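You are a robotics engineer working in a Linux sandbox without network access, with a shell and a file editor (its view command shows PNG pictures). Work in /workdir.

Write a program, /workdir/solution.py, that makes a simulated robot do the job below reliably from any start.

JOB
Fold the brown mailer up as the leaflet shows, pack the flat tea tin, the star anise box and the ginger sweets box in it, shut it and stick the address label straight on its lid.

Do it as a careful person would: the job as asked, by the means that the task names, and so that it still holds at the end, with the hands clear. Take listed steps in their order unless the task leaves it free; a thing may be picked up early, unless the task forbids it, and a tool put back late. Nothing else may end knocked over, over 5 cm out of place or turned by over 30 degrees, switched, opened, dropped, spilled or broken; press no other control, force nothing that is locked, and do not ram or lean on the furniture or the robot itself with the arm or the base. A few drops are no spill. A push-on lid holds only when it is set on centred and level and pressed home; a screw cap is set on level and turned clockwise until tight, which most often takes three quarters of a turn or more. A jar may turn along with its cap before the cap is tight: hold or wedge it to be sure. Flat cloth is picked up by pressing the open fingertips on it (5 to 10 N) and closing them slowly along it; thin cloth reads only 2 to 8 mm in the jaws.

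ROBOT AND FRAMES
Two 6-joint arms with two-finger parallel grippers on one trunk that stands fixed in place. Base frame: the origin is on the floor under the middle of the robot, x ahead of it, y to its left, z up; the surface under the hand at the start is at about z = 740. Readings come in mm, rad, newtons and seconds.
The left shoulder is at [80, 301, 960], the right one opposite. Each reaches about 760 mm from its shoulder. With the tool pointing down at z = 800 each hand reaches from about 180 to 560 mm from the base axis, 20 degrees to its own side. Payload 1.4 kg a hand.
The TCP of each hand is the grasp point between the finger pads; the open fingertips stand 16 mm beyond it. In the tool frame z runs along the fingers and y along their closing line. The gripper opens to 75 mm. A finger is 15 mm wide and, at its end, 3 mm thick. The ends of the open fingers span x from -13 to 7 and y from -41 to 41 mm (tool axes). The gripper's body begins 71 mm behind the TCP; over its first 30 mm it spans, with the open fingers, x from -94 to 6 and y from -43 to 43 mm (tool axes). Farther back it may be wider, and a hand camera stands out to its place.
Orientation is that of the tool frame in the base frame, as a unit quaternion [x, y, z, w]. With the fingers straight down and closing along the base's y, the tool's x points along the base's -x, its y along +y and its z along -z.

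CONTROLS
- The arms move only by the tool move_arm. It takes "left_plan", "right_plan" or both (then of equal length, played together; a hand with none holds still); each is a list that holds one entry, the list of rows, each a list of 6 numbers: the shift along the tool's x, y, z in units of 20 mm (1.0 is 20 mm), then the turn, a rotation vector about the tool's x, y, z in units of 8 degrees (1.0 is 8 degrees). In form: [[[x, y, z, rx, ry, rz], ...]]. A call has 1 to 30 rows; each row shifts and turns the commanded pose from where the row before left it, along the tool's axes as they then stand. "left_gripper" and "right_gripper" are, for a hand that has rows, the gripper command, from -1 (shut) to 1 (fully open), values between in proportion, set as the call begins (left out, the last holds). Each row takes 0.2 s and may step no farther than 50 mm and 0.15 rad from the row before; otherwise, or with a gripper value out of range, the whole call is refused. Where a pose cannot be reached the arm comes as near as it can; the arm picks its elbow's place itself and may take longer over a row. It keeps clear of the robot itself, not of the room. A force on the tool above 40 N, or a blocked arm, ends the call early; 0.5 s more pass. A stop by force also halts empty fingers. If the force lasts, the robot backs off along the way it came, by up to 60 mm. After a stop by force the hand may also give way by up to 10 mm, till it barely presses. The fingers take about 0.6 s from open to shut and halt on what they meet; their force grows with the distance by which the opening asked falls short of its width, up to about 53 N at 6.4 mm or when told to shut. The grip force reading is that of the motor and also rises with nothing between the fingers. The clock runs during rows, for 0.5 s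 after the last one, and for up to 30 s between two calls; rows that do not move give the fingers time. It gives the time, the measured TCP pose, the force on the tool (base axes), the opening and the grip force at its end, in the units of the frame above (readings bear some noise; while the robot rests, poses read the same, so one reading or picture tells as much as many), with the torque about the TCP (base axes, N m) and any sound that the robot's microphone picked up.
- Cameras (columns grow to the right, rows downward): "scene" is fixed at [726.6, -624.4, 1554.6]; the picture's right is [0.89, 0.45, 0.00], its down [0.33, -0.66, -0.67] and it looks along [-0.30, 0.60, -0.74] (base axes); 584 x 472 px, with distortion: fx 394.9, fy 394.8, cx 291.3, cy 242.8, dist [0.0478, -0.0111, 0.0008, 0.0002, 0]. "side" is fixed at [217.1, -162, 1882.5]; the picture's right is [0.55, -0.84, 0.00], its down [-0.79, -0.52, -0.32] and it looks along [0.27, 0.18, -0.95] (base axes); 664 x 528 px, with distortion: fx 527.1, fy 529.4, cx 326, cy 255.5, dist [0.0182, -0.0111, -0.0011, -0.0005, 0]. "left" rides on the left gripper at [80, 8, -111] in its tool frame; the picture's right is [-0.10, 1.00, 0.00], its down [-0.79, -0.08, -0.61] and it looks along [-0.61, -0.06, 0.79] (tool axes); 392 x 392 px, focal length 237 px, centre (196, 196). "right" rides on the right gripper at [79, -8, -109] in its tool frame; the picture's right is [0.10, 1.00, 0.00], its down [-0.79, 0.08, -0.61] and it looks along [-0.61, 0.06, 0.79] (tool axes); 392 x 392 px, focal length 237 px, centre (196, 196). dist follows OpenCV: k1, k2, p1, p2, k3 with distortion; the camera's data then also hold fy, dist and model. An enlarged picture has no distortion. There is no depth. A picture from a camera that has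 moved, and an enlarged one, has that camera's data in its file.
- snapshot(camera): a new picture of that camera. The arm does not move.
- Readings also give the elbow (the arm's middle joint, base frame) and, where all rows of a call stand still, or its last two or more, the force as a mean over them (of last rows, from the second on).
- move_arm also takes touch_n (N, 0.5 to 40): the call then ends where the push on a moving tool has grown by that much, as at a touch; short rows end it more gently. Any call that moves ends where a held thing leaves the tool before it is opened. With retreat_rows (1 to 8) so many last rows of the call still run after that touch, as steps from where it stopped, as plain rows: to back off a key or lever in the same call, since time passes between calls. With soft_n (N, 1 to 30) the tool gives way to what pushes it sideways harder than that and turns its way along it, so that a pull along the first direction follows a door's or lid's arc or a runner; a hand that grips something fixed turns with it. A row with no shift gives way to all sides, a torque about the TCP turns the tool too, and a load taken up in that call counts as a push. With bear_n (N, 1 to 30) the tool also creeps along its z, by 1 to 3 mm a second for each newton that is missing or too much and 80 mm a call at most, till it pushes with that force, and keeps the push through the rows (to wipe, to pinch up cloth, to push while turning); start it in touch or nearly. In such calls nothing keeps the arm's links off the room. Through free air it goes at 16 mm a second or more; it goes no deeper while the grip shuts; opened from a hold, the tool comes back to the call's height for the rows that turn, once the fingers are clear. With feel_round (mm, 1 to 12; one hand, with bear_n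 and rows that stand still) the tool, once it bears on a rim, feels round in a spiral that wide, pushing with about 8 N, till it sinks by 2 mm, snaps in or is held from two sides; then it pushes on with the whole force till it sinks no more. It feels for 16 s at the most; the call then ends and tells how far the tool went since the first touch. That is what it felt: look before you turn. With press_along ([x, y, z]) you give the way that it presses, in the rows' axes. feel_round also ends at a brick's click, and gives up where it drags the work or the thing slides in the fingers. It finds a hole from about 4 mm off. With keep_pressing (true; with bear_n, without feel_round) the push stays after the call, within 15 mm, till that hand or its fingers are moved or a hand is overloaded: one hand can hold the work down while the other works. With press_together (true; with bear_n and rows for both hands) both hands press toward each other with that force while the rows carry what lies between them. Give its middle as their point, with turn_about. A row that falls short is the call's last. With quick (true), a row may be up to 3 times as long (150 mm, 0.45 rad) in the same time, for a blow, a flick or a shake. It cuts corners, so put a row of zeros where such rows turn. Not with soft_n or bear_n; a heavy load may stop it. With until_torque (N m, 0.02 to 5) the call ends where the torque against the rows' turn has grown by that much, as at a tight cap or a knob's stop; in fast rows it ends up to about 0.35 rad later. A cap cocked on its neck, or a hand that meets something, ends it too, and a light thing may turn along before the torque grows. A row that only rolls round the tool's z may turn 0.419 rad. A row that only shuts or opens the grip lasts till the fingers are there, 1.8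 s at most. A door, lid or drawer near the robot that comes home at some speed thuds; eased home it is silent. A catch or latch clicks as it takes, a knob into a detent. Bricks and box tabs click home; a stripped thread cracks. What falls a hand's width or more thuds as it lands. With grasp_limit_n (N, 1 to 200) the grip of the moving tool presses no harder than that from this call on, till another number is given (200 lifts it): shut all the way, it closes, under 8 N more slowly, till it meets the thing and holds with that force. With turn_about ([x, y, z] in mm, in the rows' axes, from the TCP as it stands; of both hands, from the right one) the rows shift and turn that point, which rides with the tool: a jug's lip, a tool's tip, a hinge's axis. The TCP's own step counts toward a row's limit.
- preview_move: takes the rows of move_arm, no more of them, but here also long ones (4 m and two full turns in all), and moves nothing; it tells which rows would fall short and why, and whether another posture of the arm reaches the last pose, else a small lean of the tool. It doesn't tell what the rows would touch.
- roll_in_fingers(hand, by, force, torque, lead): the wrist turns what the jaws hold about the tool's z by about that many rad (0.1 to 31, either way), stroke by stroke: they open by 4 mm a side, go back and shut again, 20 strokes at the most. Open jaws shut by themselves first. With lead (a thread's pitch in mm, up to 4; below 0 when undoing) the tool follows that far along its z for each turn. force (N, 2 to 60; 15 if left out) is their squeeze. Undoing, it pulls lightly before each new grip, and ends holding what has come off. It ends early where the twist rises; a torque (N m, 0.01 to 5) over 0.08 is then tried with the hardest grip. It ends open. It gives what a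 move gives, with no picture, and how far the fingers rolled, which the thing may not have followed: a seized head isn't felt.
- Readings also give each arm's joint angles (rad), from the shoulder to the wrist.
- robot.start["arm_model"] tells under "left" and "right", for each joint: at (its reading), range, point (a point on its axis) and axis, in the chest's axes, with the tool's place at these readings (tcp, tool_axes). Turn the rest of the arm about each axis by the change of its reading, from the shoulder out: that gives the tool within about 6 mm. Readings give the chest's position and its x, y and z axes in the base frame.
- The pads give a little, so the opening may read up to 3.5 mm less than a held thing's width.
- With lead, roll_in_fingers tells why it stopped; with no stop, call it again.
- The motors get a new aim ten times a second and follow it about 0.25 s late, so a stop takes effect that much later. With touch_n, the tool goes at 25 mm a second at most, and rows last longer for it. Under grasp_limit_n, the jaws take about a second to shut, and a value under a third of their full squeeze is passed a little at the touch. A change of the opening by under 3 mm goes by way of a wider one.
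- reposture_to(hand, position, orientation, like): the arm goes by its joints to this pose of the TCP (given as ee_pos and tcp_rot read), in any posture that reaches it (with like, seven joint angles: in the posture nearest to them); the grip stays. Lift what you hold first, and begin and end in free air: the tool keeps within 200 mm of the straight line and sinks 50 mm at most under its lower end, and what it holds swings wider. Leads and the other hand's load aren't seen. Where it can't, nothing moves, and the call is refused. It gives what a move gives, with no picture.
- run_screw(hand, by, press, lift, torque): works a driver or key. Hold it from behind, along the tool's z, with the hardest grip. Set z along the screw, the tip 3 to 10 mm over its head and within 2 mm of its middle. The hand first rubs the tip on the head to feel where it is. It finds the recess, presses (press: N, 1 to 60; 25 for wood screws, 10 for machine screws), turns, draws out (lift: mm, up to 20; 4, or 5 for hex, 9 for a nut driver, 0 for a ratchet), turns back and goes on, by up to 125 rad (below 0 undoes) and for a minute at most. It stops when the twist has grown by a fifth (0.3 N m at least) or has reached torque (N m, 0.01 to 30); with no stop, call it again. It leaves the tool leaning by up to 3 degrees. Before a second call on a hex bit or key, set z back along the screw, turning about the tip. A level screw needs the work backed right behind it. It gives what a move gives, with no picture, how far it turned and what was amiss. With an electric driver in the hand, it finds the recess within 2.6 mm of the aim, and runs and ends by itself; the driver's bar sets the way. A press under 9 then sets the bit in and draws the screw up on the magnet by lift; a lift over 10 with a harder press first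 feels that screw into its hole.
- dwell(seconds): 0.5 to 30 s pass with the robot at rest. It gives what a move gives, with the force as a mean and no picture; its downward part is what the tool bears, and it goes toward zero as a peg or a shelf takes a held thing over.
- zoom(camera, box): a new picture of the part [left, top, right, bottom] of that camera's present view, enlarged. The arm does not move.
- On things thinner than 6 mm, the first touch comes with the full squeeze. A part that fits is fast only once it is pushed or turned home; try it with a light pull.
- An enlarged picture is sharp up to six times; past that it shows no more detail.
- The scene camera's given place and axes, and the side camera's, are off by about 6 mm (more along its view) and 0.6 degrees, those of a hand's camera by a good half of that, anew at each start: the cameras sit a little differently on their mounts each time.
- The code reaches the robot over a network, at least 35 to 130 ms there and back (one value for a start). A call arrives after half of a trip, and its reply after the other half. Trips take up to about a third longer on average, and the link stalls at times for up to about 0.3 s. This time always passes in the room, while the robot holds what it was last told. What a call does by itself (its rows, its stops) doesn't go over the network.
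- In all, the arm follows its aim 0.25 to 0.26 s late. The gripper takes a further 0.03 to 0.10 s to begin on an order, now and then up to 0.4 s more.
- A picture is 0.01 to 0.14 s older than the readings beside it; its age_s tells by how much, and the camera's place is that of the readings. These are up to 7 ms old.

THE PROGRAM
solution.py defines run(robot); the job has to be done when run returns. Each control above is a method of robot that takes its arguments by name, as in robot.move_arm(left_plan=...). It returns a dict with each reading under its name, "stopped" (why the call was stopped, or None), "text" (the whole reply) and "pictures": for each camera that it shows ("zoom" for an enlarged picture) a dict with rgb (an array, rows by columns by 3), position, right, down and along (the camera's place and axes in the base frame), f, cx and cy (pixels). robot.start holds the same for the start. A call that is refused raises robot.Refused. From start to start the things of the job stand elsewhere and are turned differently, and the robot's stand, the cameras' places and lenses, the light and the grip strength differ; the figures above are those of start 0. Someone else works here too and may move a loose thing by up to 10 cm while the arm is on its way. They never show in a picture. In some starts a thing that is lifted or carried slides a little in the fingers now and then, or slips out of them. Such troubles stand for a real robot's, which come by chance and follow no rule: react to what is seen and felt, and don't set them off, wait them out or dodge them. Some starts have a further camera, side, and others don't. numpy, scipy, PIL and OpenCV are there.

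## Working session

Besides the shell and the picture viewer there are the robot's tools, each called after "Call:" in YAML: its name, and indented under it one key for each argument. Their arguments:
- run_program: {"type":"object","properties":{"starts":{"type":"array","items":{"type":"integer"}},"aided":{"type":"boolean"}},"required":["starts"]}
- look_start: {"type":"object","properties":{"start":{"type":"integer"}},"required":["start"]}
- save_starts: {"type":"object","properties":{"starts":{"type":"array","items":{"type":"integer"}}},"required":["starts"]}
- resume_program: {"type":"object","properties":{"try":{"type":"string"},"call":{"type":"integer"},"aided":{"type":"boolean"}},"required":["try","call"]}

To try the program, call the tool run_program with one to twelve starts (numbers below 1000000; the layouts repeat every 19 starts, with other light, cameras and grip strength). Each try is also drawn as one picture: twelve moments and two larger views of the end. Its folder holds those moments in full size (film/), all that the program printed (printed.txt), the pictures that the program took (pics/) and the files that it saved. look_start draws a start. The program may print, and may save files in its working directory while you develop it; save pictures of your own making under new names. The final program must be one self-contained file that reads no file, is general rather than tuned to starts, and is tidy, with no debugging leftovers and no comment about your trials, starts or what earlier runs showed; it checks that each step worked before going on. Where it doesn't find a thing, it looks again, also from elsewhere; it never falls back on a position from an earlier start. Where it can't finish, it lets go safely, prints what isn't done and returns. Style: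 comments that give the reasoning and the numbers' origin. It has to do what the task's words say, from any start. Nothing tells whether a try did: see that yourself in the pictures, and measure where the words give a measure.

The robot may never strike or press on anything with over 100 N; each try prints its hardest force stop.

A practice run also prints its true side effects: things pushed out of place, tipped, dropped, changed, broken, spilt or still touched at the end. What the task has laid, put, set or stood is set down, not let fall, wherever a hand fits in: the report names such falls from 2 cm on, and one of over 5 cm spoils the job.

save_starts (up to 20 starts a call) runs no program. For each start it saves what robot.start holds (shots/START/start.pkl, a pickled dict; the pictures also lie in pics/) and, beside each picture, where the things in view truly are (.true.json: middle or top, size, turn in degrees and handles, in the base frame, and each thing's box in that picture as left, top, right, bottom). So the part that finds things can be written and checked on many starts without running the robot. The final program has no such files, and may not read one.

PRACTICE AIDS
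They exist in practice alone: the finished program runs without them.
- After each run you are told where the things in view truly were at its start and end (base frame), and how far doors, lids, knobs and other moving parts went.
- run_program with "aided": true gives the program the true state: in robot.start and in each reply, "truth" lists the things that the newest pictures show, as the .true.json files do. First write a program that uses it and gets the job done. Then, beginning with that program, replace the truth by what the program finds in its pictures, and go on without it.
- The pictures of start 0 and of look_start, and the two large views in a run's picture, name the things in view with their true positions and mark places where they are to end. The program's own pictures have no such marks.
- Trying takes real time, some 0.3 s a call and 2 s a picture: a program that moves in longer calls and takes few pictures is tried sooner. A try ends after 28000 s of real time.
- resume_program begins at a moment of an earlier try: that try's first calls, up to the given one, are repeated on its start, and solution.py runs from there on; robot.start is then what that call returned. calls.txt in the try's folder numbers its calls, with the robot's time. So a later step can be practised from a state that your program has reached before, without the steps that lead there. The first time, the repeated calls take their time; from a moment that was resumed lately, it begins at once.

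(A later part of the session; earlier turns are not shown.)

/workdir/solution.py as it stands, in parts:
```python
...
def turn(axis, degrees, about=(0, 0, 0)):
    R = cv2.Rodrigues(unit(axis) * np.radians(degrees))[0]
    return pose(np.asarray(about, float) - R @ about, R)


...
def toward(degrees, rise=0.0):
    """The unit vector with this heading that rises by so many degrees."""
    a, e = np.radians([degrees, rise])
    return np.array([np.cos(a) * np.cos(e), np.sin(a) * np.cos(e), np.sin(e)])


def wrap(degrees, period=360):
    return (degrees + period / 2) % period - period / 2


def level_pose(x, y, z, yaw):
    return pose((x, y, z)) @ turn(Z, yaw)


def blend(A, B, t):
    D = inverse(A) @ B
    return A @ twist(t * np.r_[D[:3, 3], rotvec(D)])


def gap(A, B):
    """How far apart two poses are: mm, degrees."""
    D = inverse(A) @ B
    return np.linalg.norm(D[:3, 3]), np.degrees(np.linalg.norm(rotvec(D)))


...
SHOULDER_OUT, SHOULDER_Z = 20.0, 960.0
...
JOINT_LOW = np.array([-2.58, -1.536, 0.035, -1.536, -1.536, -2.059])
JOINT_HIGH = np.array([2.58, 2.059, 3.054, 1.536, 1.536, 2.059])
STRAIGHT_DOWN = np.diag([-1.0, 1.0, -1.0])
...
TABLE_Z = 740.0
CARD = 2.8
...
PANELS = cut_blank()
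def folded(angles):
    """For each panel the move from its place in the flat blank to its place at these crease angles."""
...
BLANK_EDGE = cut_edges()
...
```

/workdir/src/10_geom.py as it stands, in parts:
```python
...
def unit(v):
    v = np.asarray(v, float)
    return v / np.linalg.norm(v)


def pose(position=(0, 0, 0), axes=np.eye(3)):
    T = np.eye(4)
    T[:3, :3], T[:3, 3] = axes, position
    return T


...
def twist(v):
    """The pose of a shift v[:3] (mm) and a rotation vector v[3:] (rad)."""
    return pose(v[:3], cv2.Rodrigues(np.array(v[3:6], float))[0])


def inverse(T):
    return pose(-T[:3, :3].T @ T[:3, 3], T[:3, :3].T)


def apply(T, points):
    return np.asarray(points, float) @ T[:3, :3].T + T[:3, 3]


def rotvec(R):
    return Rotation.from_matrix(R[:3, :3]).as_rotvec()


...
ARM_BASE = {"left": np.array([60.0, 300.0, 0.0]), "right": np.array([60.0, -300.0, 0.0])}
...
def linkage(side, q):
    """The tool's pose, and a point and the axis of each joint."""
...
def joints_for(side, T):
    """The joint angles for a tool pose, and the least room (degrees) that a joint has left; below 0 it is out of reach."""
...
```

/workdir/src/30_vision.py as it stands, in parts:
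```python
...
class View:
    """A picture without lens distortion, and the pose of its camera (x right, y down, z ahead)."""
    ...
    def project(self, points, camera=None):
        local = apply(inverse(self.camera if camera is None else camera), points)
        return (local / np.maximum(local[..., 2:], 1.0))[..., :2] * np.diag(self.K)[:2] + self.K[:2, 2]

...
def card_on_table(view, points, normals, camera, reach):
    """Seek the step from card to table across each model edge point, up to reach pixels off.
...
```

```bash
cd /workdir && cat > cal2.py <<'E'
from cal1 import *
out=pickle.load(open('cal_out.pkl','rb'))
def grav(h,q):
    T,P,A=linkage(h,q)
    # masses: upper, fore, link4, link5, gripper
    ms=[(1.47,(P[1]+P[2])/2,1),(0.98,(P[2]+P[3])/2,2),(0.47,P[3]*.3+P[4]*.7+50*A[4],3),(0.40,P[4],4),(0.55,apply(T,[-42,0,-95]),5)]
    return np.array([sum(m*9.81e-3*np.cross(c-P[j],-Z)@A[j] for m,c,k in ms if k>=j) for j in range(6)])
groups={'off':(6,.05),'camp':(3,3),'camr':(3,.007),'comp':(6,.01),'lash':(6,.01),'base':(3,3),'baser':(2,.01),'sin':(12,.02),'dir':(6,.01)}
def model(p,h,q,g,d):
    dq=p['off']+p['comp']*g+p['lash']*np.tanh(g/0.05)+p['sin'][:6]*np.sin(q)+p['sin'][6:]*np.cos(q)+p['dir']*d
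    return pose(ARM_BASE[h]+960*Z)@twist(np.r_[p['base'],p['baser'],0])@pose(-ARM_BASE[h]-960*Z)@linkage(h,q+dq)[0]
for st in out:
  for h in('left','right'):
    D0=[d for d in out[st] if d[0]==h]; Q0=[joints_for(h,d[1])[0] for d in D0]; dirs=np.sign(np.diff([Q0[0]]+Q0,axis=0))
    keep=[i for i,d in enumerate(D0) if len(d[4][0])>100]; D=[D0[i] for i in keep]; dirs=dirs[keep]
    Q=[Q0[i] for i in keep]; G=[grav(h,q) for q in Q]
    M=pose(np.mean([d[2][:3,3] for d in D],0),D[0][2][:3,:3])
    for use in (['off','camp','camr','base'],['off','camp','camr','base','comp'],['off','camp','camr','base','comp','lash'],['off','camp','camr','base','comp','lash','dir'],['off','camp','camr','base','comp','lash','sin']):
        def un(x):
            p={k:np.zeros(n) for k,(n,s) in groups.items()};i=0
            for k in use: n,s=groups[k];p[k]=x[i:i+n]*s;i+=n
            return p
        def res(x):
            p=un(x);R=[]
            for d,q,g,di in zip(D,Q,G,dirs):
                T=model(p,h,q,g,di); Tm=d[3]@inverse(M@twist(np.r_[p['camp'],p['camr']]))
                R.append(np.r_[Tm[:3,3]-T[:3,3],np.degrees(rotvec(Tm@inverse(T)))*3])
            return np.r_[np.ravel(R),x*.4]
        r=least_squares(res,np.zeros(sum(groups[k][0] for k in use))); e=r.fun[:6*len(D)].reshape(-1,6)
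        print(st,h,len(D),use[4:],e.std(0))
        if use[-1]=='lash' : p=un(r.x);print('    ',*[f"{k} {(np.degrees(v) if groups[k][1]<1 else v)}" for k,v in p.items() if k in use])
E
python3 cal2.py
```

```text
5 left 22 [] [0.65 0.68 1.09 0.56 0.4  0.49]
5 left 22 ['comp'] [0.61 0.59 1.04 0.54 0.35 0.48]
5 left 22 ['comp', 'lash'] [0.6  0.61 1.02 0.53 0.32 0.46]
     off [-0.09 -0.71  0.21 -0.7   0.59  1.13] camp [ 1.09 -0.84 -5.11] camr [-0.11 -0.01 -0.11] comp [-0.    0.06  0.01  0.46 -0.21  0.03] lash [-0.   -0.06  0.01  0.06  0.08  0.52] base [-0.91 -0.04 -1.65]
5 left 22 ['comp', 'lash', 'dir'] [0.59 0.59 0.93 0.54 0.3  0.48]
5 left 22 ['comp', 'lash', 'sin'] [0.48 0.52 0.92 0.49 0.31 0.49]
5 right 18 [] [0.76 1.   2.07 0.56 0.5  0.63]
5 right 18 ['comp'] [0.9  1.   1.96 0.55 0.53 0.61]
5 right 18 ['comp', 'lash'] [0.93 0.93 1.93 0.5  0.51 0.61]
     off [-1.35  1.06  1.7   0.21  2.92  0.77] camp [ 1.85 -2.57 -1.02] camr [-0.06 -0.1  -0.15] comp [ 0.   -0.03 -0.23 -0.3   0.61  0.02] lash [ 0.    0.04  0.07  0.59 -0.01  0.42] base [ 4.73 -1.36  3.92]
5 right 18 ['comp', 'lash', 'dir'] [0.87 0.81 1.87 0.48 0.49 0.63]
5 right 18 ['comp', 'lash', 'sin'] [0.84 0.69 1.45 0.55 0.48 0.69]
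14 left 21 [] [0.61 0.76 1.37 0.38 0.44 0.72]
14 left 21 ['comp'] [0.59 0.75 1.37 0.37 0.31 0.7 ]
14 left 21 ['comp', 'lash'] [0.57 0.75 1.38 0.35 0.34 0.64]
     off [ 0.81  0.19  0.46  0.36 -1.97  3.13] camp [-1.9   2.71 -3.46] camr [-0.16 -0.1  -0.1 ] comp [-0.    0.01 -0.02  0.34  0.37 -0.04] lash [-0.    0.01  0.02  0.28  0.09 -0.84] base [3.38 3.5  0.6 ]
14 left 21 ['comp', 'lash', 'dir'] [0.55 0.73 1.37 0.3  0.36 0.61]
14 left 21 ['comp', 'lash', 'sin'] [0.53 0.76 1.09 0.34 0.39 0.63]
14 right 21 [] [0.98 0.77 1.62 0.38 0.54 0.63]
14 right 21 ['comp'] [0.81 0.74 1.51 0.36 0.61 0.58]
14 right 21 ['comp', 'lash'] [0.79 0.74 1.5  0.41 0.55 0.51]
     off [-0.07 -1.41  0.64 -2.37  0.16  1.85] camp [0.88 1.54 5.28] camr [-0.35 -0.17 -0.19] comp [ 0.    0.11 -0.05  0.33  0.1   0.06] lash [-0.   -0.06  0.03  0.23  0.09  1.12] base [-7.35  1.6  -2.71]
14 right 21 ['comp', 'lash', 'dir'] [0.7  0.6  1.48 0.4  0.45 0.49]
14 right 21 ['comp', 'lash', 'sin'] [0.67 0.72 1.37 0.44 0.52 0.53]
1 left 22 [] [0.9  1.03 1.99 1.2  0.48 0.72]
1 left 22 ['comp'] [0.87 1.06 2.   1.12 0.47 0.74]
1 left 22 ['comp', 'lash'] [0.89 1.04 1.98 1.06 0.5  0.77]
     off [ 0.21 -0.01  0.51  1.78 -0.9  -2.25] camp [ 1.59  4.69 -0.82] camr [-0.32  0.23  0.21] comp [-0.    0.02  0.04  0.22  0.6  -0.04] lash [-0.   -0.    0.02 -0.04 -0.21 -0.73] base [11.57  1.64 -1.92]
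1 left 22 ['comp', 'lash', 'dir'] [0.9  1.02 1.95 1.03 0.53 0.75]
1 left 22 ['comp', 'lash', 'sin'] [0.69 0.72 1.91 1.01 0.43 0.76]
1 right 19 [] [0.84 0.77 2.16 0.61 0.65 0.64]
1 right 19 ['comp'] [0.92 0.77 2.13 0.54 0.64 0.65]
1 right 19 ['comp', 'lash'] [0.97 0.7  2.06 0.57 0.64 0.65]
     off [-0.68  0.59  1.49 -1.47  0.31  1.15] camp [-1.09 -2.92  1.92] camr [ 0.16 -0.3  -0.15] comp [-0.   -0.04 -0.11 -0.34  0.22  0.02] lash [-0.    0.02  0.06  0.47 -0.13  0.43] base [-1.49  1.86  3.28]
1 right 19 ['comp', 'lash', 'dir'] [0.87 0.67 1.88 0.55 0.68 0.72]
1 right 19 ['comp', 'lash', 'sin'] [0.86 0.59 1.71 0.58 0.67 0.68]
```

```bash
cd /workdir && cat > cal3.py <<'E'
from cal1 import *
exec(open('cal2.py').read().split('groups=')[0])
groups={'off':(6,.05),'camp':(3,3),'camr':(3,.007),'comp':(6,.01),'lash':(6,.01),'base':(3,6),'baser':(2,.01),'sin':(12,.02),'dir':(6,.01),'len':(3,5),'f':(1,.01),'scale':(3,.02),'poe':(36,1),'lin':(9,.02)}
def model(p,h,q,g,d):
    dq=p['off']+p['comp']*g+p['lash']*np.tanh(g/0.05)+p['sin'][:6]*np.sin(q)+p['sin'][6:]*np.cos(q)+p['dir']*d
    T,P,A=linkage(h,q+dq)
    for k in range(3): T[:3,3]+=p['len'][k]*unit(P[k+2]-P[k+1])
    T[:3,3]+=p['scale']*(T[:3,3]-[350,0,800])+p['lin'].reshape(3,3)@(T[:3,3]-[350,0,800])
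    return pose(ARM_BASE[h]+960*Z)@twist(np.r_[p['base'],p['baser'],0])@pose(-ARM_BASE[h]-960*Z)@T
b=['off','camp','camr','base','comp','lash']
for st in out:
  for h in('left','right'):
    D0=[d for d in out[st] if d[0]==h]; Q0=[joints_for(h,d[1])[0] for d in D0]; dirs=np.sign(np.diff([Q0[0]]+Q0,axis=0))
    keep=[i for i,d in enumerate(D0) if len(d[4][0])>100]; D=[D0[i] for i in keep]; dirs=dirs[keep]
    Q=[Q0[i] for i in keep]; G=[grav(h,q) for q in Q]
    M=pose(np.mean([d[2][:3,3] for d in D],0),D[0][2][:3,:3])
    for use in (b+['len'],b+['baser'],b+['baser','len'],b+['baser','f'],b+['lin']):
        def un(x):
            p={k:np.zeros(n) for k,(n,s) in groups.items()};i=0
            for k in use: n,s=groups[k];p[k]=x[i:i+n]*s;i+=n
            return p
        def res(x):
            p=un(x);R=[]
            for d,q,g,di in zip(D,Q,G,dirs):
                C=d[3]@pose([0,0,p['f'][0]*(d[3][2,3]-740)/-d[3][2,2]])
                T=model(p,h,q,g,di); Tm=C@inverse(M@twist(np.r_[p['camp'],p['camr']]))
                R.append(np.r_[Tm[:3,3]-T[:3,3],np.degrees(rotvec(Tm@inverse(T)))*3])
            return np.r_[np.ravel(R),x*.4]
        r=least_squares(res,np.zeros(sum(groups[k][0] for k in use))); e=r.fun[:6*len(D)].reshape(-1,6)
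        p=un(r.x);print(st,h,e.std(0),*[f"{k} {(np.degrees(v) if groups[k][1]<1 else v)}" for k,v in p.items() if k in use[6:] and k!='lin'])
E
python3 cal3.py
```

```text
5 left [0.52 0.57 1.   0.48 0.29 0.47] len [-2.67 -1.09 -0.3 ]
5 left [0.49 0.52 0.24 0.18 0.24 0.37] baser [ 0.07 -0.81]
5 left [0.44 0.5  0.26 0.16 0.24 0.36] baser [ 0.1  -0.76] len [-0.84 -0.53  0.81]
5 left [0.47 0.52 0.25 0.18 0.25 0.37] baser [ 0.09 -0.8 ] f [0.06]
5 left [0.47 0.47 0.3  0.46 0.24 0.5 ]
5 right [0.94 0.84 1.91 0.55 0.5  0.61] len [ 0.63 -1.83  4.29]
5 right [0.49 0.55 0.27 0.23 0.16 0.4 ] baser [-0.55 -1.07]
5 right [0.49 0.54 0.28 0.24 0.16 0.39] baser [-0.56 -1.06] len [0.01 0.29 1.02]
5 right [0.48 0.56 0.27 0.23 0.16 0.4 ] baser [-0.55 -1.07] f [0.06]
5 right [0.61 0.57 0.71 0.47 0.41 0.63]
14 left [0.59 0.76 1.33 0.34 0.37 0.65] len [ 0.25 -1.59  0.99]
14 left [0.42 0.52 0.32 0.22 0.28 0.35] baser [ 0.36 -0.88]
14 left [0.42 0.5  0.32 0.23 0.28 0.35] baser [ 0.37 -0.87] len [-0.52  0.17 -0.15]
14 left [0.42 0.5  0.31 0.23 0.28 0.35] baser [ 0.36 -0.88] f [-0.13]
14 left [0.44 0.47 0.37 0.41 0.3  0.67]
14 right [0.75 0.69 1.5  0.33 0.54 0.52] len [-1.88 -1.45  1.11]
14 right [0.72 0.58 1.14 0.25 0.42 0.36] baser [-0.02 -0.92]
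14 right [0.67 0.59 1.14 0.21 0.41 0.37] baser [-0.07 -0.85] len [-1.43 -0.89  0.8 ]
14 right [0.69 0.61 1.14 0.26 0.42 0.36] baser [ 0.01 -0.95] f [-0.07]
14 right [0.66 0.59 1.18 0.24 0.41 0.53]
1 left [0.76 0.88 1.98 0.99 0.44 0.8 ] len [-3.53 -2.92  0.1 ]
1 left [0.5  0.53 0.22 0.18 0.26 0.43] baser [ 0.08 -1.73]
1 left [0.45 0.47 0.26 0.2  0.22 0.43] baser [ 0.12 -1.66] len [-1.11 -0.44  0.94]
1 left [0.5  0.53 0.22 0.18 0.26 0.43] baser [ 0.08 -1.73] f [-0.02]
1 left [0.46 0.55 0.57 0.95 0.48 0.87]
1 right [0.98 0.69 2.02 0.59 0.53 0.66] len [1.37 0.79 6.34]
1 right [0.52 0.37 0.25 0.25 0.22 0.22] baser [-0.4  -1.29]
1 right [0.51 0.37 0.26 0.25 0.21 0.22] baser [-0.39 -1.3 ] len [-0.24  0.52  0.05]
1 right [0.47 0.39 0.26 0.25 0.22 0.22] baser [-0.4  -1.27] f [0.12]
1 right [0.6  0.47 0.64 0.54 0.45 0.72]
```

```bash
cd /workdir && cat >> src/30_vision.py <<'E'


def camera_from_blank(view, camera, reaches):
    """Refine a camera's pose in the flat blank's frame. Returns it with its information matrix, or None."""
    points, normals = BLANK_EDGE
    for reach in reaches:
        pixels, across, found = card_on_table(view, points, normals, camera, reach)
        if found.sum() < 60:
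            return None

        def misfit(v):
            off = np.sum((view.project(points[found], camera @ twist(v)) - pixels[found]) * across[found], 1)
            return np.r_[off, 0.02 * reach * v * [1, 1, 1, 100, 100, 100]]

        fit = least_squares(misfit, np.zeros(6), loss="cauchy", f_scale=reach / 5, x_scale=[1, 1, 1, .005, .005, .005])
        camera = camera @ twist(fit.x)
    close = abs(fit.fun[:-6]) < 0.3 * reaches[-1]
    if close.sum() < max(80, 0.8 * len(close)):
        return None
    # Neighbouring edge points err alike, so each counts as good to half a pixel only.
    jacobian = fit.jac[:-6][close] / 0.5
    return camera, jacobian.T @ jacobian
E
cat > src/40_arm.py <<'E'


# ---------------------------------------------------------------- where a hand truly is

def gravity_torques(T, points, axes):
    """The torque (N m) of the arm's own weight at each joint, from rough masses of its links."""
    masses = np.array([0.0, 1.5, 1.0, 0.5, 0.4, 0.55])
    centres = np.array([points[0], points[1:3].mean(0), points[2:4].mean(0),
                        0.3 * points[3] + 0.7 * points[4] + 50 * axes[4], points[4], apply(T, (-44, 0, -95))])
    beyond = np.cumsum(masses[::-1])[::-1]
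    levers = np.cumsum((masses[:, None] * centres)[::-1], 0)[::-1] - beyond[:, None] * points
    return 9.81e-3 * (levers[:, 0] * axes[:, 1] - levers[:, 1] * axes[:, 0])


class Arm:
    """One arm: the pose that it was last told, and a model of how its true pose differs from its readings."""

    # The model's terms with their usual size and spread: zero errors of the joints, their give per N m,
    # their play, shift and tilt of the arm's base, shift and turn of the camera on its mount.
    USUAL = np.r_[np.zeros(6), np.radians([0, .02, .02, .25, .25, 0, 0, 0, 0, .15, .08, 0]), np.zeros(11)]
    SPREAD = np.r_[np.radians([1.5, 1.2, 1.2, 2.5, 2.5, 2.5, 0, .05, .08, .25, .25, 0, 0, .03, .03, .15, .1, 0]),
                   10, 10, 6, np.radians([1.2, 1.5]), 3, 3, 4, np.radians([.4, .4, .4])]
    # What play is left over from one picture to the next, mostly at the two joints that gravity doesn't load.
    PLAY = np.radians([.07, .02, .02, .05, .08, .15])

    def __init__(self, side, reply):
        self.side = side
        self.terms = self.USUAL.copy()
        self.sightings = []
        self.take(reply)
        self.aim = self.read
        self.mount = None

    def take(self, reply):
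        self.read = pose(reply[self.side + "_ee_pos"], Rotation.from_quat(reply[self.side + "_tcp_rot"]).as_matrix())
        self.opening = reply[self.side + "_opening"]
        self.force = np.array(reply[self.side + "_force"])

    def base(self, terms):
        foot = ARM_BASE[self.side] + SHOULDER_Z * Z
        return pose(foot) @ twist(np.r_[terms[18:23], 0]) @ pose(-foot)

    def joint_errors(self, q, terms):
        load = gravity_torques(*linkage(self.side, q))
        return terms[:6] + terms[6:12] * load + terms[12:18] * np.tanh(load / 0.05)

    def true_of(self, read, terms=None):
        terms = self.terms if terms is None else terms
        q = joints_for(self.side, read)[0]
        # The last factor restores what the linkage can't, for a pose just out of its reach.
        return (self.base(terms) @ linkage(self.side, q + self.joint_errors(q + terms[:6], terms))[0]
                @ inverse(linkage(self.side, q)[0]) @ read)

    def joints(self, T):
        """The joint readings that put the tool truly at T, and the least room (degrees) that they leave."""
        q, room = joints_for(self.side, inverse(self.base(self.terms)) @ T)
        q = q - self.joint_errors(q, self.terms)
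        return q, min(room, np.degrees(min((q - JOINT_LOW).min(), (JOINT_HIGH - q).min())))

    def read_of(self, T):
        return linkage(self.side, self.joints(T)[0])[0]

    @property
    def pose(self):
        return self.true_of(self.read)

    @property
    def goal(self):
        return self.true_of(self.aim)

    def camera(self, read=None, terms=None):
        terms = self.terms if terms is None else terms
        return self.true_of(self.read if read is None else read, terms) @ self.mount @ twist(terms[23:])

    def learn(self, camera, information):
        """Refit the model, given one more true pose of the camera."""
        _, points, axes = linkage(self.side, joints_for(self.side, self.read)[0])
        play = np.c_[np.cross(axes, camera[:3, 3] - points) @ camera[:3, :3], axes @ camera[:3, :3]].T * self.PLAY
        noise = np.linalg.inv(information) + play @ play.T + np.diag([.1, .1, .1, 3e-4, 3e-4, 3e-4]) ** 2
        self.sightings.append((self.read, inverse(camera), np.linalg.inv(np.linalg.cholesky(noise))))

        def misfit(x):
            terms = self.USUAL + self.SPREAD * x
            offs = [(seen @ self.camera(read, terms), weight) for read, seen, weight in self.sightings]
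            return np.concatenate([weight @ np.r_[D[:3, 3], rotvec(D)] for D, weight in offs] + [x])

        first = (self.terms - self.USUAL) / np.maximum(self.SPREAD, 1e-12)
        fit = least_squares(misfit, first, loss="soft_l1", f_scale=2.5, max_nfev=12)
        self.terms = self.USUAL + self.SPREAD * fit.x
        return np.sqrt(np.mean(fit.fun[:-len(first)] ** 2))
E
cat > src/45_room.py <<'E'


# ---------------------------------------------------------------- keeping clear

def hand_balls():
    """The hand as balls (x, y, z, radius, share of the opening), from the figures given and pictures of it."""
    balls = []
    # A finger is a wedge of 15 degrees whose one edge runs straight while the other flares toward -x.
    for z, back in ((13.5, -3), (8, -8), (2, -13), (-6, -19), (-16, -27), (-28, -37), (-41, -52), (-54, -80)):
        r = max(2.5, 1.25 + 0.15 * (16 - z))
        for x in np.linspace(7 - r, back, int(np.ceil((7 - r - back) / (2.2 * r))) + 1):
            balls += [(x, s * (1.25 + 0.15 * (16 - z)), z, r, s / 2) for s in (1, -1)]
    balls += [(x, y, -80, 15, 0) for x in (-8, -32, -56, -80) for y in (-29, 0, 29)]
    balls += [(-44, 0, z, 32, 0) for z in (-112, -140, -166)] + [(-80, 0, -108, 18, 0)]
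    balls += [(x, 0, -111, 12, 0) for x in (0, 20, 40, 60)] + [(80, 0, -111, 24, 0)]
    return np.array(balls)


HAND_BALLS = hand_balls()


def arm_balls(side, T, opening):
    """Middles and radii of balls that cover the whole arm with its tool at T."""
    _, points, axes = linkage(side, joints_for(side, T)[0])
    hand = apply(T, HAND_BALLS[:, :3] + np.outer(HAND_BALLS[:, 4] * opening, Y))
    wrist = [points[4] + 62 * axes[4], (points[3] + points[4]) / 2 + 40 * axes[4]]
    links = [points[k] + t * (points[k + 1] - points[k]) for k in (1, 2) for t in (0.2, 0.4, 0.6, 0.8, 1.0)]
    return np.r_[hand, wrist, links], np.r_[HAND_BALLS[:, 3], [40] * 12]


def block(T, low, high):
    """An obstacle: the box between two corners in the frame T."""
    low, high = np.array(low, float), np.array(high, float)
    return inverse(T @ pose((low + high) / 2)), (high - low) / 2


def block_clearance(balls, blocks):
    frames, halves = np.array([b[0] for b in blocks]), np.array([b[1] for b in blocks])
    out = abs(balls[0] @ frames[:, :3, :3].transpose(0, 2, 1) + frames[:, None, :3, 3]) - halves[:, None]
    return (np.linalg.norm(np.maximum(out, 0), axis=2) + np.minimum(out.max(2), 0) - balls[1]).min()


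def ball_clearance(a, b):
    return (np.linalg.norm(a[0][:, None] - b[0], axis=2) - a[1][:, None] - b[1]).min()


def panel_blocks(place, angles, leave_out=()):
    blocks = []
    for name, move in folded(angles).items():
        if name not in leave_out:
            outline = np.array(PANELS[name][3])
            blocks.append(block(place @ move, (*outline.min(0), 0), (*outline.max(0), CARD)))
    return blocks


TABLE = block(np.eye(4), (-500, -2000, 0), (2000, 2000, TABLE_Z))
# The slab that carries the arms and the mast on it, with the room that the robot keeps round them.
TRUNK = [block(np.eye(4), (-150, -420, 780), (135, 420, 905)), block(np.eye(4), (-100, -60, 0), (40, 60, 1700))]
E
cat > src/50_rig.py <<'E'


# ---------------------------------------------------------------- moving

class Trouble(Exception):
    """A step did not come off."""


SIDES = ("left", "right")
OTHER = {"left": "right", "right": "left"}
TIP = np.array([2.0, 0.0, 16.0])


def hand(tip, pointing, edge, opening=0.0, finger=0):
    """The tool pose with the fingertips (or finger +1 or -1 alone) at tip, and the fingers' straight edge toward edge."""
    z = unit(pointing)
    x = unit(edge - z * np.dot(edge, z))
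    axes = np.c_[x, np.cross(z, x), z]
    return pose(np.asarray(tip, float) - axes @ (TIP + finger * opening / 2 * Y), axes)


class Rig:
    """Both arms, moved in true poses."""

    def __init__(self, robot):
        self.robot = robot
        self.arms = {side: Arm(side, robot.start) for side in SIDES}
        self.random = np.random.default_rng(0)
        self.heard = ""

    def call(self, control, **arguments):
        reply = getattr(self.robot, control)(**arguments)
        for arm in self.arms.values():
            arm.take(reply)
        self.heard += reply["text"]
        return reply

    def move(self, paths, step=20.0, swing=7.0, openings=None, **options):
        """Take each hand in paths through its true poses, all in step. Tells whether they ran to the end."""
        paths = {side: [self.arms[side].goal] + list(path) for side, path in paths.items()}
        aims = {side: [] for side in paths}
        for k in range(1, max(map(len, paths.values()))):
            legs = {side: (path[min(k, len(path)) - 1], path[min(k, len(path) - 1)]) for side, path in paths.items()}
            n = int(np.ceil(max(max(np.divide(gap(*leg), (step, swing))) for leg in legs.values()) + 1e-6))
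            for side, leg in legs.items():
                aims[side] += [self.arms[side].read_of(blend(*leg, (i + 1) / n)) for i in range(n)]
        for first in range(0, len(aims[side]), 30):
            arguments = dict(options)
            for side in paths:
                poses = [self.arms[side].aim] + aims[side][first:first + 30]
                steps = [inverse(A) @ B for A, B in zip(poses, poses[1:])]
                arguments[side + "_plan"] = [[np.r_[D[:3, 3] / 20, np.degrees(rotvec(D)) / 8].tolist() for D in steps]]
                if side in (openings or {}):
                    arguments[side + "_gripper"] = float(np.clip(openings[side] / 37.5 - 1, -1, 1))
            reply = self.call("move_arm", **arguments)
            cut_short = bool(reply["stopped"]) or "out of reach" in reply["text"]
            for side in paths:
                self.arms[side].aim = self.arms[side].read if cut_short else aims[side][first:first + 30][-1]
            if cut_short:
                return False
        return True

    def go(self, side, *poses, opening=None, **options):
        return self.move({side: poses}, openings=None if opening is None else {side: opening}, **options)

    def set_opening(self, side, opening, **options):
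        self.go(side, self.arms[side].goal, opening=opening, **options)

    def hand_view(self, side):
        arm = self.arms[side]
        view = View(self.robot.snapshot(camera=side)["pictures"][side])
        if arm.mount is None:
            arm.mount = inverse(arm.read) @ view.given
        view.camera = arm.camera()
        return view

    def route(self, side, start, end, blocks, opening, margin=12.0):
        """Tool poses that lead from start to end clear of the blocks and the other arm; None if none is found.

        It tries the straight way in joint angles, then grows a tree from either end (RRT-connect).
        """
        other = self.arms[OTHER[side]]
        other = arm_balls(other.side, other.pose, other.opening)
        arm = self.arms[side]
        base = arm.base(arm.terms)

        def tool(q):
            return base @ linkage(side, q)[0]

        def clearance(q):
            balls = arm_balls(side, tool(q), opening)
            return min(block_clearance(balls, blocks), ball_clearance(balls, other) - 8)

        ends = [joints_for(side, inverse(base) @ T)[0] for T in (start, end)]
        low = np.minimum.reduce([JOINT_LOW + 0.07 + [0, 0, 0.45, 0, 0, 0], *ends])
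        high = np.maximum.reduce([JOINT_HIGH - 0.07, *ends])
        # About how far the hand goes for one rad of each joint.
        lever = np.array([400, 400, 350, 230, 170, 90])
        # An end may lie nearer to things than the margin; the way has to draw clear from there.
        at_ends = [min(clearance(q), margin) - 0.5 for q in ends]

        def free(a, b):
            length, done = np.linalg.norm((b - a) * lever), 0.0
            while True:
                q = a + (b - a) * min(1.0, done / max(length, 1e-9))
                needed = min([margin] + [c + 0.12 * np.linalg.norm((q - e) * lever) for c, e in zip(at_ends, ends)])
                spare = clearance(q) - needed
                if spare < 0 or done >= length:
                    return spare >= 0
                done += 0.7 * spare + 5

        way = ends if free(*ends) else None
        trees = [([q], [None]) for q in ends]
        for k in range(2500):
            if way:
                break
            middle = ends[0] + self.random.uniform() * (ends[1] - ends[0])
            sample = np.clip(middle + self.random.normal(0, [.25, .3, .35, .45, .45, .5]) - [0, .2, 0, 0, 0, 0], low, high)
            nodes, parents = trees[k % 2]
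            near = int(np.argmin(np.linalg.norm((np.array(nodes) - sample) * lever, axis=1)))
            stride = self.random.uniform(20, 140) / np.linalg.norm((sample - nodes[near]) * lever)
            q = nodes[near] + (sample - nodes[near]) * min(1.0, stride)
            if not free(nodes[near], q):
                continue
            nodes.append(q)
            parents.append(near)
            far = int(np.argmin(np.linalg.norm((np.array(trees[1 - k % 2][0]) - q) * lever, axis=1)))
            if free(q, trees[1 - k % 2][0][far]):
                halves = []
                for (nodes, parents), i in zip(trees, (far, -1) if k % 2 else (-1, far)):
                    halves.append([])
                    while i is not None:
                        halves[-1].append(nodes[i])
                        i = parents[i]
                way = halves[0][::-1] + halves[1]
        if not way:
            return None

        def spaced(way):
            return [way[0]] + [q for a, b in zip(way, way[1:])
                               for q in np.linspace(a, b, int(np.linalg.norm((b - a) * lever) / 32) + 2)[1:]]

        for _ in range(2 * (len(way) > 2)):
            dense, way = spaced(way)[::-1], [way[-1]]
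            while len(dense) > 1:
                reach = next((i for i in range(len(dense) - 1, 1, -1) if free(dense[0], dense[i])), 1)
                way.append(dense[reach])
                dense = dense[reach:]
        return [tool(q) for q in spaced(way)[1:]]

    def travel(self, side, end, blocks, opening=None):
        arm = self.arms[side]
        if arm.joints(end)[1] < 0:
            raise Trouble(f"the {side} hand can't reach {end[:3, 3].round()}")
        way = self.route(side, arm.goal, end, blocks, max(arm.opening, opening or 0))
        if way is None or not self.go(side, *way, opening=opening, step=42.0, swing=8.2):
            raise Trouble(f"the {side} hand found no way to {end[:3, 3].round()}")

    def calibrate(self, side, place, blocks, count=12):
        """Learn the arm's errors from pictures of the flat blank, taken in postures that differ as much as may be."""
        arm = self.arms[side]
        view = self.hand_view(side)
        other = self.arms[OTHER[side]]
        other = arm_balls(other.side, other.pose, other.opening)
        edge = apply(place, BLANK_EDGE[0])
        stations = []
        for _ in range(20000):
            at = np.r_[place[:2, 3] + self.random.uniform(-220, 220, 2), self.random.uniform(785, 900)]
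            T = (pose(at) @ turn(toward(self.random.uniform(0, 360)), self.random.uniform(0, 70))
                 @ turn(Z, self.random.uniform(-170, 170)) @ pose(axes=STRAIGHT_DOWN))
            q, room = joints_for(side, T)
            if room < 8:
                continue
            # The lower half of the picture is filled by the gripper.
            pixels = view.project(edge, T @ arm.mount)
            pixels = pixels[(abs(pixels - (196, 105)) < (180, 92)).all(1)]
            if len(pixels) < 130 or np.linalg.eigvalsh(np.cov(pixels.T))[0] < 42 ** 2:
                continue
            balls = arm_balls(side, T, 75)
            if block_clearance(balls, blocks) > 28 and ball_clearance(balls, other) > 50:
                stations.append((T, q * [2.5, 1.5, 1, 1, 1.5, 1]))
            if len(stations) == 200:
                break
        if len(stations) < count:
            raise Trouble(f"the {side} hand can't get a view of the blank")
        postures = np.array([s[1] for s in stations])
        chosen = [int(np.argmax([s[0][2, 3] for s in stations]))]
        while len(chosen) < count + 6:
            chosen.append(int(np.argmax(np.linalg.norm(postures[:, None] - postures[chosen], axis=2).min(1))))
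        order, rest = chosen[:1], chosen[1:count]
        while rest:
            order.append(min(rest, key=lambda i: abs(postures[i] - postures[order[-1]]).max()))
            rest.remove(order[-1])
        for i in order + chosen[count:]:
            if len(arm.sightings) >= count:
                break
            way = self.route(side, arm.goal, stations[i][0], blocks, 75, margin=25)
            if way is None or not self.go(side, *way, way[-1], opening=75, step=42.0, swing=8.2):
                continue
            view = self.hand_view(side)
            reaches = (30, 20, 10, 5, 3, 2) if len(arm.sightings) < 3 else (12, 6, 3, 2)
            fit = camera_from_blank(view, inverse(place) @ view.camera, reaches)
            if fit:
                arm.learn(place @ fit[0], fit[1])
        if len(arm.sightings) < count - 4:
            raise Trouble(f"the {side} hand's camera can't make out the blank")


PARKED = {side: hand((215, s * 440, 930), toward(s * 10, -75), -toward(s * 10)) for side, s in (("left", 1), ("right", -1))}
E
cat > exp/dev.py <<'E'

# ======== development harness
import pickle,time,os,glob
np.set_printoptions(suppress=True,precision=1,linewidth=200)
NAMES={'front wall':'front','back wall':'back','lid':'lid','tuck flap':'flap'}
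for s_ in('left','right'): NAMES.update({s_+' outer wall':s_+' wall',s_+' wall top':s_+' rim',s_+' inner wall':s_+' liner',s_+' lid wing':s_+' wing',s_+' front ear':s_+' front ear',s_+' back ear':s_+' back ear'})
class Spy:
    """logs calls; keeps the last truth"""
    def __init__(s,robot): s._r=robot; s.start=robot.start; s.Refused=robot.Refused; s.last=robot.start; s.n=0; s.t=robot.start.get('time',0); s.hook=None
    def __getattr__(s,name):
        def f(**kw):
            if s.hook: s.hook()
            r=getattr(s._r,name)(**kw); s.n+=1
            if 'time' in r:
                s.last=r; s.t=r['time']
                ex=[l for l in r['text'].split('\n') if not l.startswith(('left_','right_','chest','time')) and 'joints allow' not in l]
                if ex: print(f'  #{s.n}',' | '.join(ex)[:230])
            return r
        return f
def truth(rig):
    ang={};B=None
    for t in rig.robot.last.get('truth',[]):
        if t['name']=='brown mailer': B=t
        elif t['name'][13:] in NAMES: ang[NAMES[t['name'][13:]]]=t['now']
    return B,ang
def true_place(rig):
    t,ang=truth(rig); B=level_pose(*t['centre'][:2],740,t['yaw']); F=folded(ang)
    P=[(np.zeros(2),t['centre'][:2])]
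    for u in rig.robot.last['truth']:
        n=NAMES.get(u['name'][13:])
        if n:
            p=PANELS[n][0]; ok=True
            while p!='floor': ok&=p in ang; p=PANELS[p][0]
            if ok: P.append((apply(F[n],(*PANELS[n][1],1.4))[:2]+(apply(F[n],[0,{'ear':94.3*(-1 if 'front' in n else 1),'ing':184.3}.get(n[-3:],0),0])-apply(F[n],[0,0,0]))[:2],u['pivot'][:2]))
    a=np.array([p[0] for p in P]);b=np.array([p[1] for p in P])
    r=least_squares(lambda x:np.r_[(apply(level_pose(x[0],x[1],0,x[2]),np.c_[a,0*a[:,0]])[:,:2]-b).ravel(),wrap(x[2]-t['yaw'])],[*t['centre'][:2],t['yaw']])
    return level_pose(r.x[0],r.x[1],740,r.x[2])
def short(n): return ''.join(w[0].upper() for w in n.split()[:-1])+n.split()[-1]
def tell(rig,label='',side=None,only=None):
    t,ang=truth(rig); s=f'#{rig.robot.n} {label}:'
    if t: s+=f" box {t['centre'][0]:.0f},{t['centre'][1]:.0f},{t['centre'][2]:.0f} y{t['yaw']:.0f}"+(f" tilt{t['tilt']}" if t['tilt'] else '')
    s+=' '+' '.join(f'{short(n)}={a:.0f}' for n,a in sorted(ang.items()) if abs(a)>=1 and (only is None or any(o in n for o in only)))
    for h in ([side] if isinstance(side,str) else side or []):
        a=rig.arms[h]; B=inverse(rig.place)
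        s+=f' |{h[0]} tip {apply(B@a.pose,TIP)} err {apply(B@a.pose,TIP)-apply(B@a.goal,TIP)} F {B[:3,:3]@a.force} op {a.opening}'
    print(s)
def zoom_at(rig,name,P,rad):
    v=rig.fixed[name]; u=v.project(P); w=v.K[0,0]*rad/np.linalg.norm(P-v.camera[:3,3]); H,W=v.shape
    return rig.robot.zoom(camera=name,box=[float(np.clip(x,0,m)) for x,m in zip([u[0]-w*1.24,u[1]-w,u[0]+w*1.24,u[1]+w],[W,H,W,H])])
def peek(rig,p=(0,0,50),rad=170,cams=('scene',)):
    for c in cams: zoom_at(rig,c,apply(rig.place,p),rad)
def key(r): return '%.1f_%s_%s'%(r['time'],'_'.join('%.0f'%x for x in r['left_ee_pos']),'_'.join('%.0f'%x for x in r['right_ee_pos']))
def begin(robot,cls=None):
    spy=Spy(robot); rig=(cls or Rig)(spy); rig.resumed=False
    os.makedirs('/workdir/state',exist_ok=True)
    if robot.start.get('time',1)>0:
        r=robot.start; want=np.r_[r['time']*3,r['left_ee_pos'],r['right_ee_pos']]
        fs=sorted(glob.glob('/workdir/state/*.pkl'),key=os.path.getmtime)[::-1]
        d=[np.abs(np.array([float(x) for x in os.path.basename(f)[:-4].split('_')])*[3,1,1,1,1,1,1]-want).max() for f in fs]
        n,st=pickle.load(open(fs[int(np.argmin(d))],'rb')); print('resumed at call',n,'time',r['time'],'mismatch %.1f'%min(d)); spy.n=n
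        for k,v in st.items():
            if k=='arms':
                for h in v: rig.arms[h].__dict__.update(v[h])
            elif k=='fixed':
                rig.fixed={}
                for h in v: rig.fixed[h]=View.__new__(View); rig.fixed[h].__dict__.update(v[h])
            else: setattr(rig,k,v)
        rig.resumed=True
    done=set()
    def hook():
        k=key(spy.last)
        if spy.last is robot.start or k in done: return
        done.add(k)
        st={k:v for k,v in rig.__dict__.items() if k not in('robot','heard')}; st['arms']={h:a.__dict__ for h,a in rig.arms.items()}
        if 'fixed' in st: st['fixed']={h:{a:b for a,b in v.__dict__.items() if a!='rgb'} for h,v in rig.fixed.items()}
        pickle.dump((spy.n,st),open(f'/workdir/state/{k}.pkl','wb'))
    spy.hook=hook
    return rig
def mark(rig,label='mark'):
    rig.call('dwell',seconds=0.5); rig.robot.hook(); tell(rig,label+' t=%.0f'%rig.robot.t)
def aided_start(rig):
    rig.fixed={}
    for c in('scene','side'):
        if c in rig.robot.start['pictures']: v=View(rig.robot.start['pictures'][c]); v.shape=v.rgb.shape[:2]; rig.fixed[c]=v
    rig.place=true_place(rig); rig.blocks=[TABLE]+TRUNK
    for t in rig.robot.start['truth']:
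        if t['name']=='address label': rig.blocks.append(block(level_pose(*t['centre'][:2],740,t['yaw']),(-60,-45,0),(60,100,78)))
        if t['name'].endswith(('box','tin')): rig.blocks.append(block(level_pose(*t['centre'][:2],740,t['yaw']),(-26,-43,0),(26,43,17)))
    for h in ('right','left'): rig.travel(h,PARKED[h],rig.blocks)
    for h in SIDES:
        rig.calibrate(h,rig.place,rig.blocks); rig.travel(h,PARKED[h],rig.blocks,opening=0)
        t=rig.arms[h].terms; print(h,len(rig.arms[h].sightings),np.degrees(t[:6]),t[18:21],np.degrees(t[21:23]),t[23:26])
E
cat > exp/e3.py <<'E'
def run(robot):
    rig=begin(robot); aided_start(rig); mark(rig)
E
cat > mk.sh <<'E'
#!/bin/sh
cd /workdir; cat src/[0-8]*.py exp/dev.py "$@" > solution.py && python3 -m py_compile solution.py
E
./mk.sh exp/e3.py
```

```text
(no output)
```

Call:
run_program:
  starts: [5]
  aided: true

```text
start 5: the program ran to its end; ended at 153 s after 58 calls; force stops 0; side effects: none; picture: runs/006_start5/film.png
truly, at the start (base frame, mm): brown mailer middle [351.0, 77.0, 741.0], turned -101.0 degrees; flat tea tin middle [357.0, 367.0, 748.0], turned 117.0 degrees; brown mailer inside top [355.0, 76.0, 743.0], turned -101.0 degrees; star anise box middle [500.0, 462.0, 748.0], turned 99.0 degrees; ginger sweets box middle [573.0, 297.0, 748.0], turned -51.0 degrees; address label middle [387.0, -320.0, 815.0], turned -79.0 degrees; brown mailer right front ear middle [238.0, -20.0, 741.0], turned to -0.0 degrees (shut 90.0, open 0.0); brown mailer left inner wall middle [390.0, 276.0, 741.0], turned to 0.0 degrees (shut 90.0, open 0.0); brown mailer right outer wall middle [327.0, -49.0, 741.0], turned to -0.0 degrees (shut 90.0, open 0.0); brown mailer right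 wall top middle [319.0, -86.0, 741.0], turned to 0.0 degrees (shut 90.0, open 0.0); brown mailer left wall top middle [383.0, 239.0, 741.0], turned to 0.0 degrees (shut 90.0, open 0.0); brown mailer front wall middle [259.0, 94.0, 741.0], turned to 0.0 degrees (shut 90.0, open 0.0); brown mailer right inner wall middle [312.0, -123.0, 741.0], turned to 0.0 degrees (shut 90.0, open 0.0); brown mailer left outer wall middle [375.0, 202.0, 741.0], turned to -0.0 degrees (shut 90.0, open 0.0); brown mailer left front ear middle [283.0, 208.0, 741.0], turned to -0.0 degrees (shut 90.0, open 0.0); brown mailer right back ear middle [419.0, -55.0, 741.0], turned to 0.0 degrees (shut 90.0, open 0.0)
truly, at the end (base frame, mm): brown mailer middle [351.0, 77.0, 741.0], turned -101.0 degrees; flat tea tin middle [357.0, 367.0, 748.0], turned 117.0 degrees; brown mailer inside top [355.0, 76.0, 743.0], turned -101.0 degrees; star anise box middle [500.0, 462.0, 748.0], turned 99.0 degrees; ginger sweets box middle [573.0, 297.0, 748.0], turned -51.0 degrees; address label middle [387.0, -320.0, 815.0], turned -79.0 degrees; label feeder middle [425.0, -313.0, 777.0], turned -79.0 degrees; brown mailer left inner wall middle [390.0, 276.0, 741.0], turned to 0.0 degrees (shut 90.0, open 0.0); brown mailer left front ear middle [283.0, 208.0, 741.0], turned to -0.0 degrees (shut 90.0, open 0.0); brown mailer left wall top middle [383.0, 239.0, 741.0], turned to 0.0 degrees (shut 90.0, open 0.0); brown mailer left outer wall middle [375.0, 202.0, 741.0], turned to -0.0 degrees (shut 90.0, open 0.0); brown mailer right inner wall middle [312.0, -123.0, 741.0], turned to 0.0 degrees (shut 90.0, open 0.0); brown mailer front wall middle [259.0, 94.0, 741.0], turned to 0.0 degrees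 (shut 90.0, open 0.0); brown mailer left back ear middle [464.0, 173.0, 741.0], turned to 0.0 degrees (shut 90.0, open 0.0); brown mailer right wall top middle [319.0, -86.0, 741.0], turned to 0.0 degrees (shut 90.0, open 0.0)
truly, parts that move: brown mailer right front ear turns from 90 (shut) to 0 (open) degrees: -0 at the start, -0 to -0 on the way, -0 at the end; brown mailer left inner wall turns from 90 (shut) to 0 (open) degrees: 0 at the start, 0 to 0 on the way, 0 at the end; brown mailer right outer wall turns from 90 (shut) to 0 (open) degrees: -0 at the start, -0 to -0 on the way, -0 at the end; brown mailer right wall top turns from 90 (shut) to 0 (open) degrees: 0 at the start, 0 to 0 on the way, 0 at the end; brown mailer left wall top turns from 90 (shut) to 0 (open) degrees: 0 at the start, 0 to 0 on the way, 0 at the end; brown mailer front wall turns from 90 (shut) to 0 (open) degrees: 0 at the start, 0 to 0 on the way, 0 at the end; brown mailer right inner wall turns from 90 (shut) to 0 (open) degrees: 0 at the start, 0 to 0 on the way, 0 at the end; brown mailer left outer wall turns from 90 (shut) to 0 (open) degrees: -0 at the start, -0 to -0 on the way, -0 at the end
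left 12 [-0.  -0.   0.  -0.7  0.3  1.2] [-1.8 -0.1 -0.9] [ 0.  -0.7] [ 1.4 -0.9 -4.7]
right 12 [-1.   0.7  0.3  1.   3.6  0.1] [ 6.9 -2.4 -0.8] [-0.3 -1.2] [ 0.8 -1.1 -1.9]
#58 mark t=153: box 351,77,741 y-101
```

```bash
cd /workdir && cat >> exp/dev.py <<'E'
def best(rig,h,cands):
    """cands: lists of poses; the one with the most joint room"""
    sc=[min(rig.arms[h].joints(T)[1] for T in c) for c in cands]; i=int(np.argmax(sc))
    if sc[i]<3: print('  little room',h,np.round(sc))
    return i
def obstacles(rig,**kw): return rig.blocks+panel_blocks(rig.place,{**truth(rig)[1],**kw})
E
cat > exp/e4.py <<'E'
def run(robot):
    rig=begin(robot); B=rig.place
    H=lambda z: B@hand((-30,0,z),toward(0,-70),-Y)
    rig.travel('left',H(15),obstacles(rig)); tell(rig,'above','left')
    for z in (4,2,0,-3): rig.go('left',H(z)); tell(rig,f'z{z}','left')
    op=30
    def W(x,z,s,el=45): return B@hand((x,0,z),toward(180,-el),s*Y,op,finger=s)
    s=(1,-1)[best(rig,'right',[[W(245,10,s),W(100,100,s)] for s in(1,-1)])]
    print(s,apply(inverse(B)@W(245,0,s),[[2,15,16],[2,-15,16]]))
    rig.travel('right',W(245,15,s),obstacles(rig),opening=op); tell(rig,'above','right')
    for x,z in [(245,4),(245,2),(245,0),(238,0),(234,0),(231,0),(231,4),(231,8),(230,14),(226,20),(220,25),(210,30)]:
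        rig.go('right',W(x,z,s)); tell(rig,f'{x},{z}','right')
        if (x,z) in((234,0),(230,14),(210,30)): peek(rig,(200,0,20),60)
    mark(rig)
E
./mk.sh exp/e4.py
```

```text
(no output)
```

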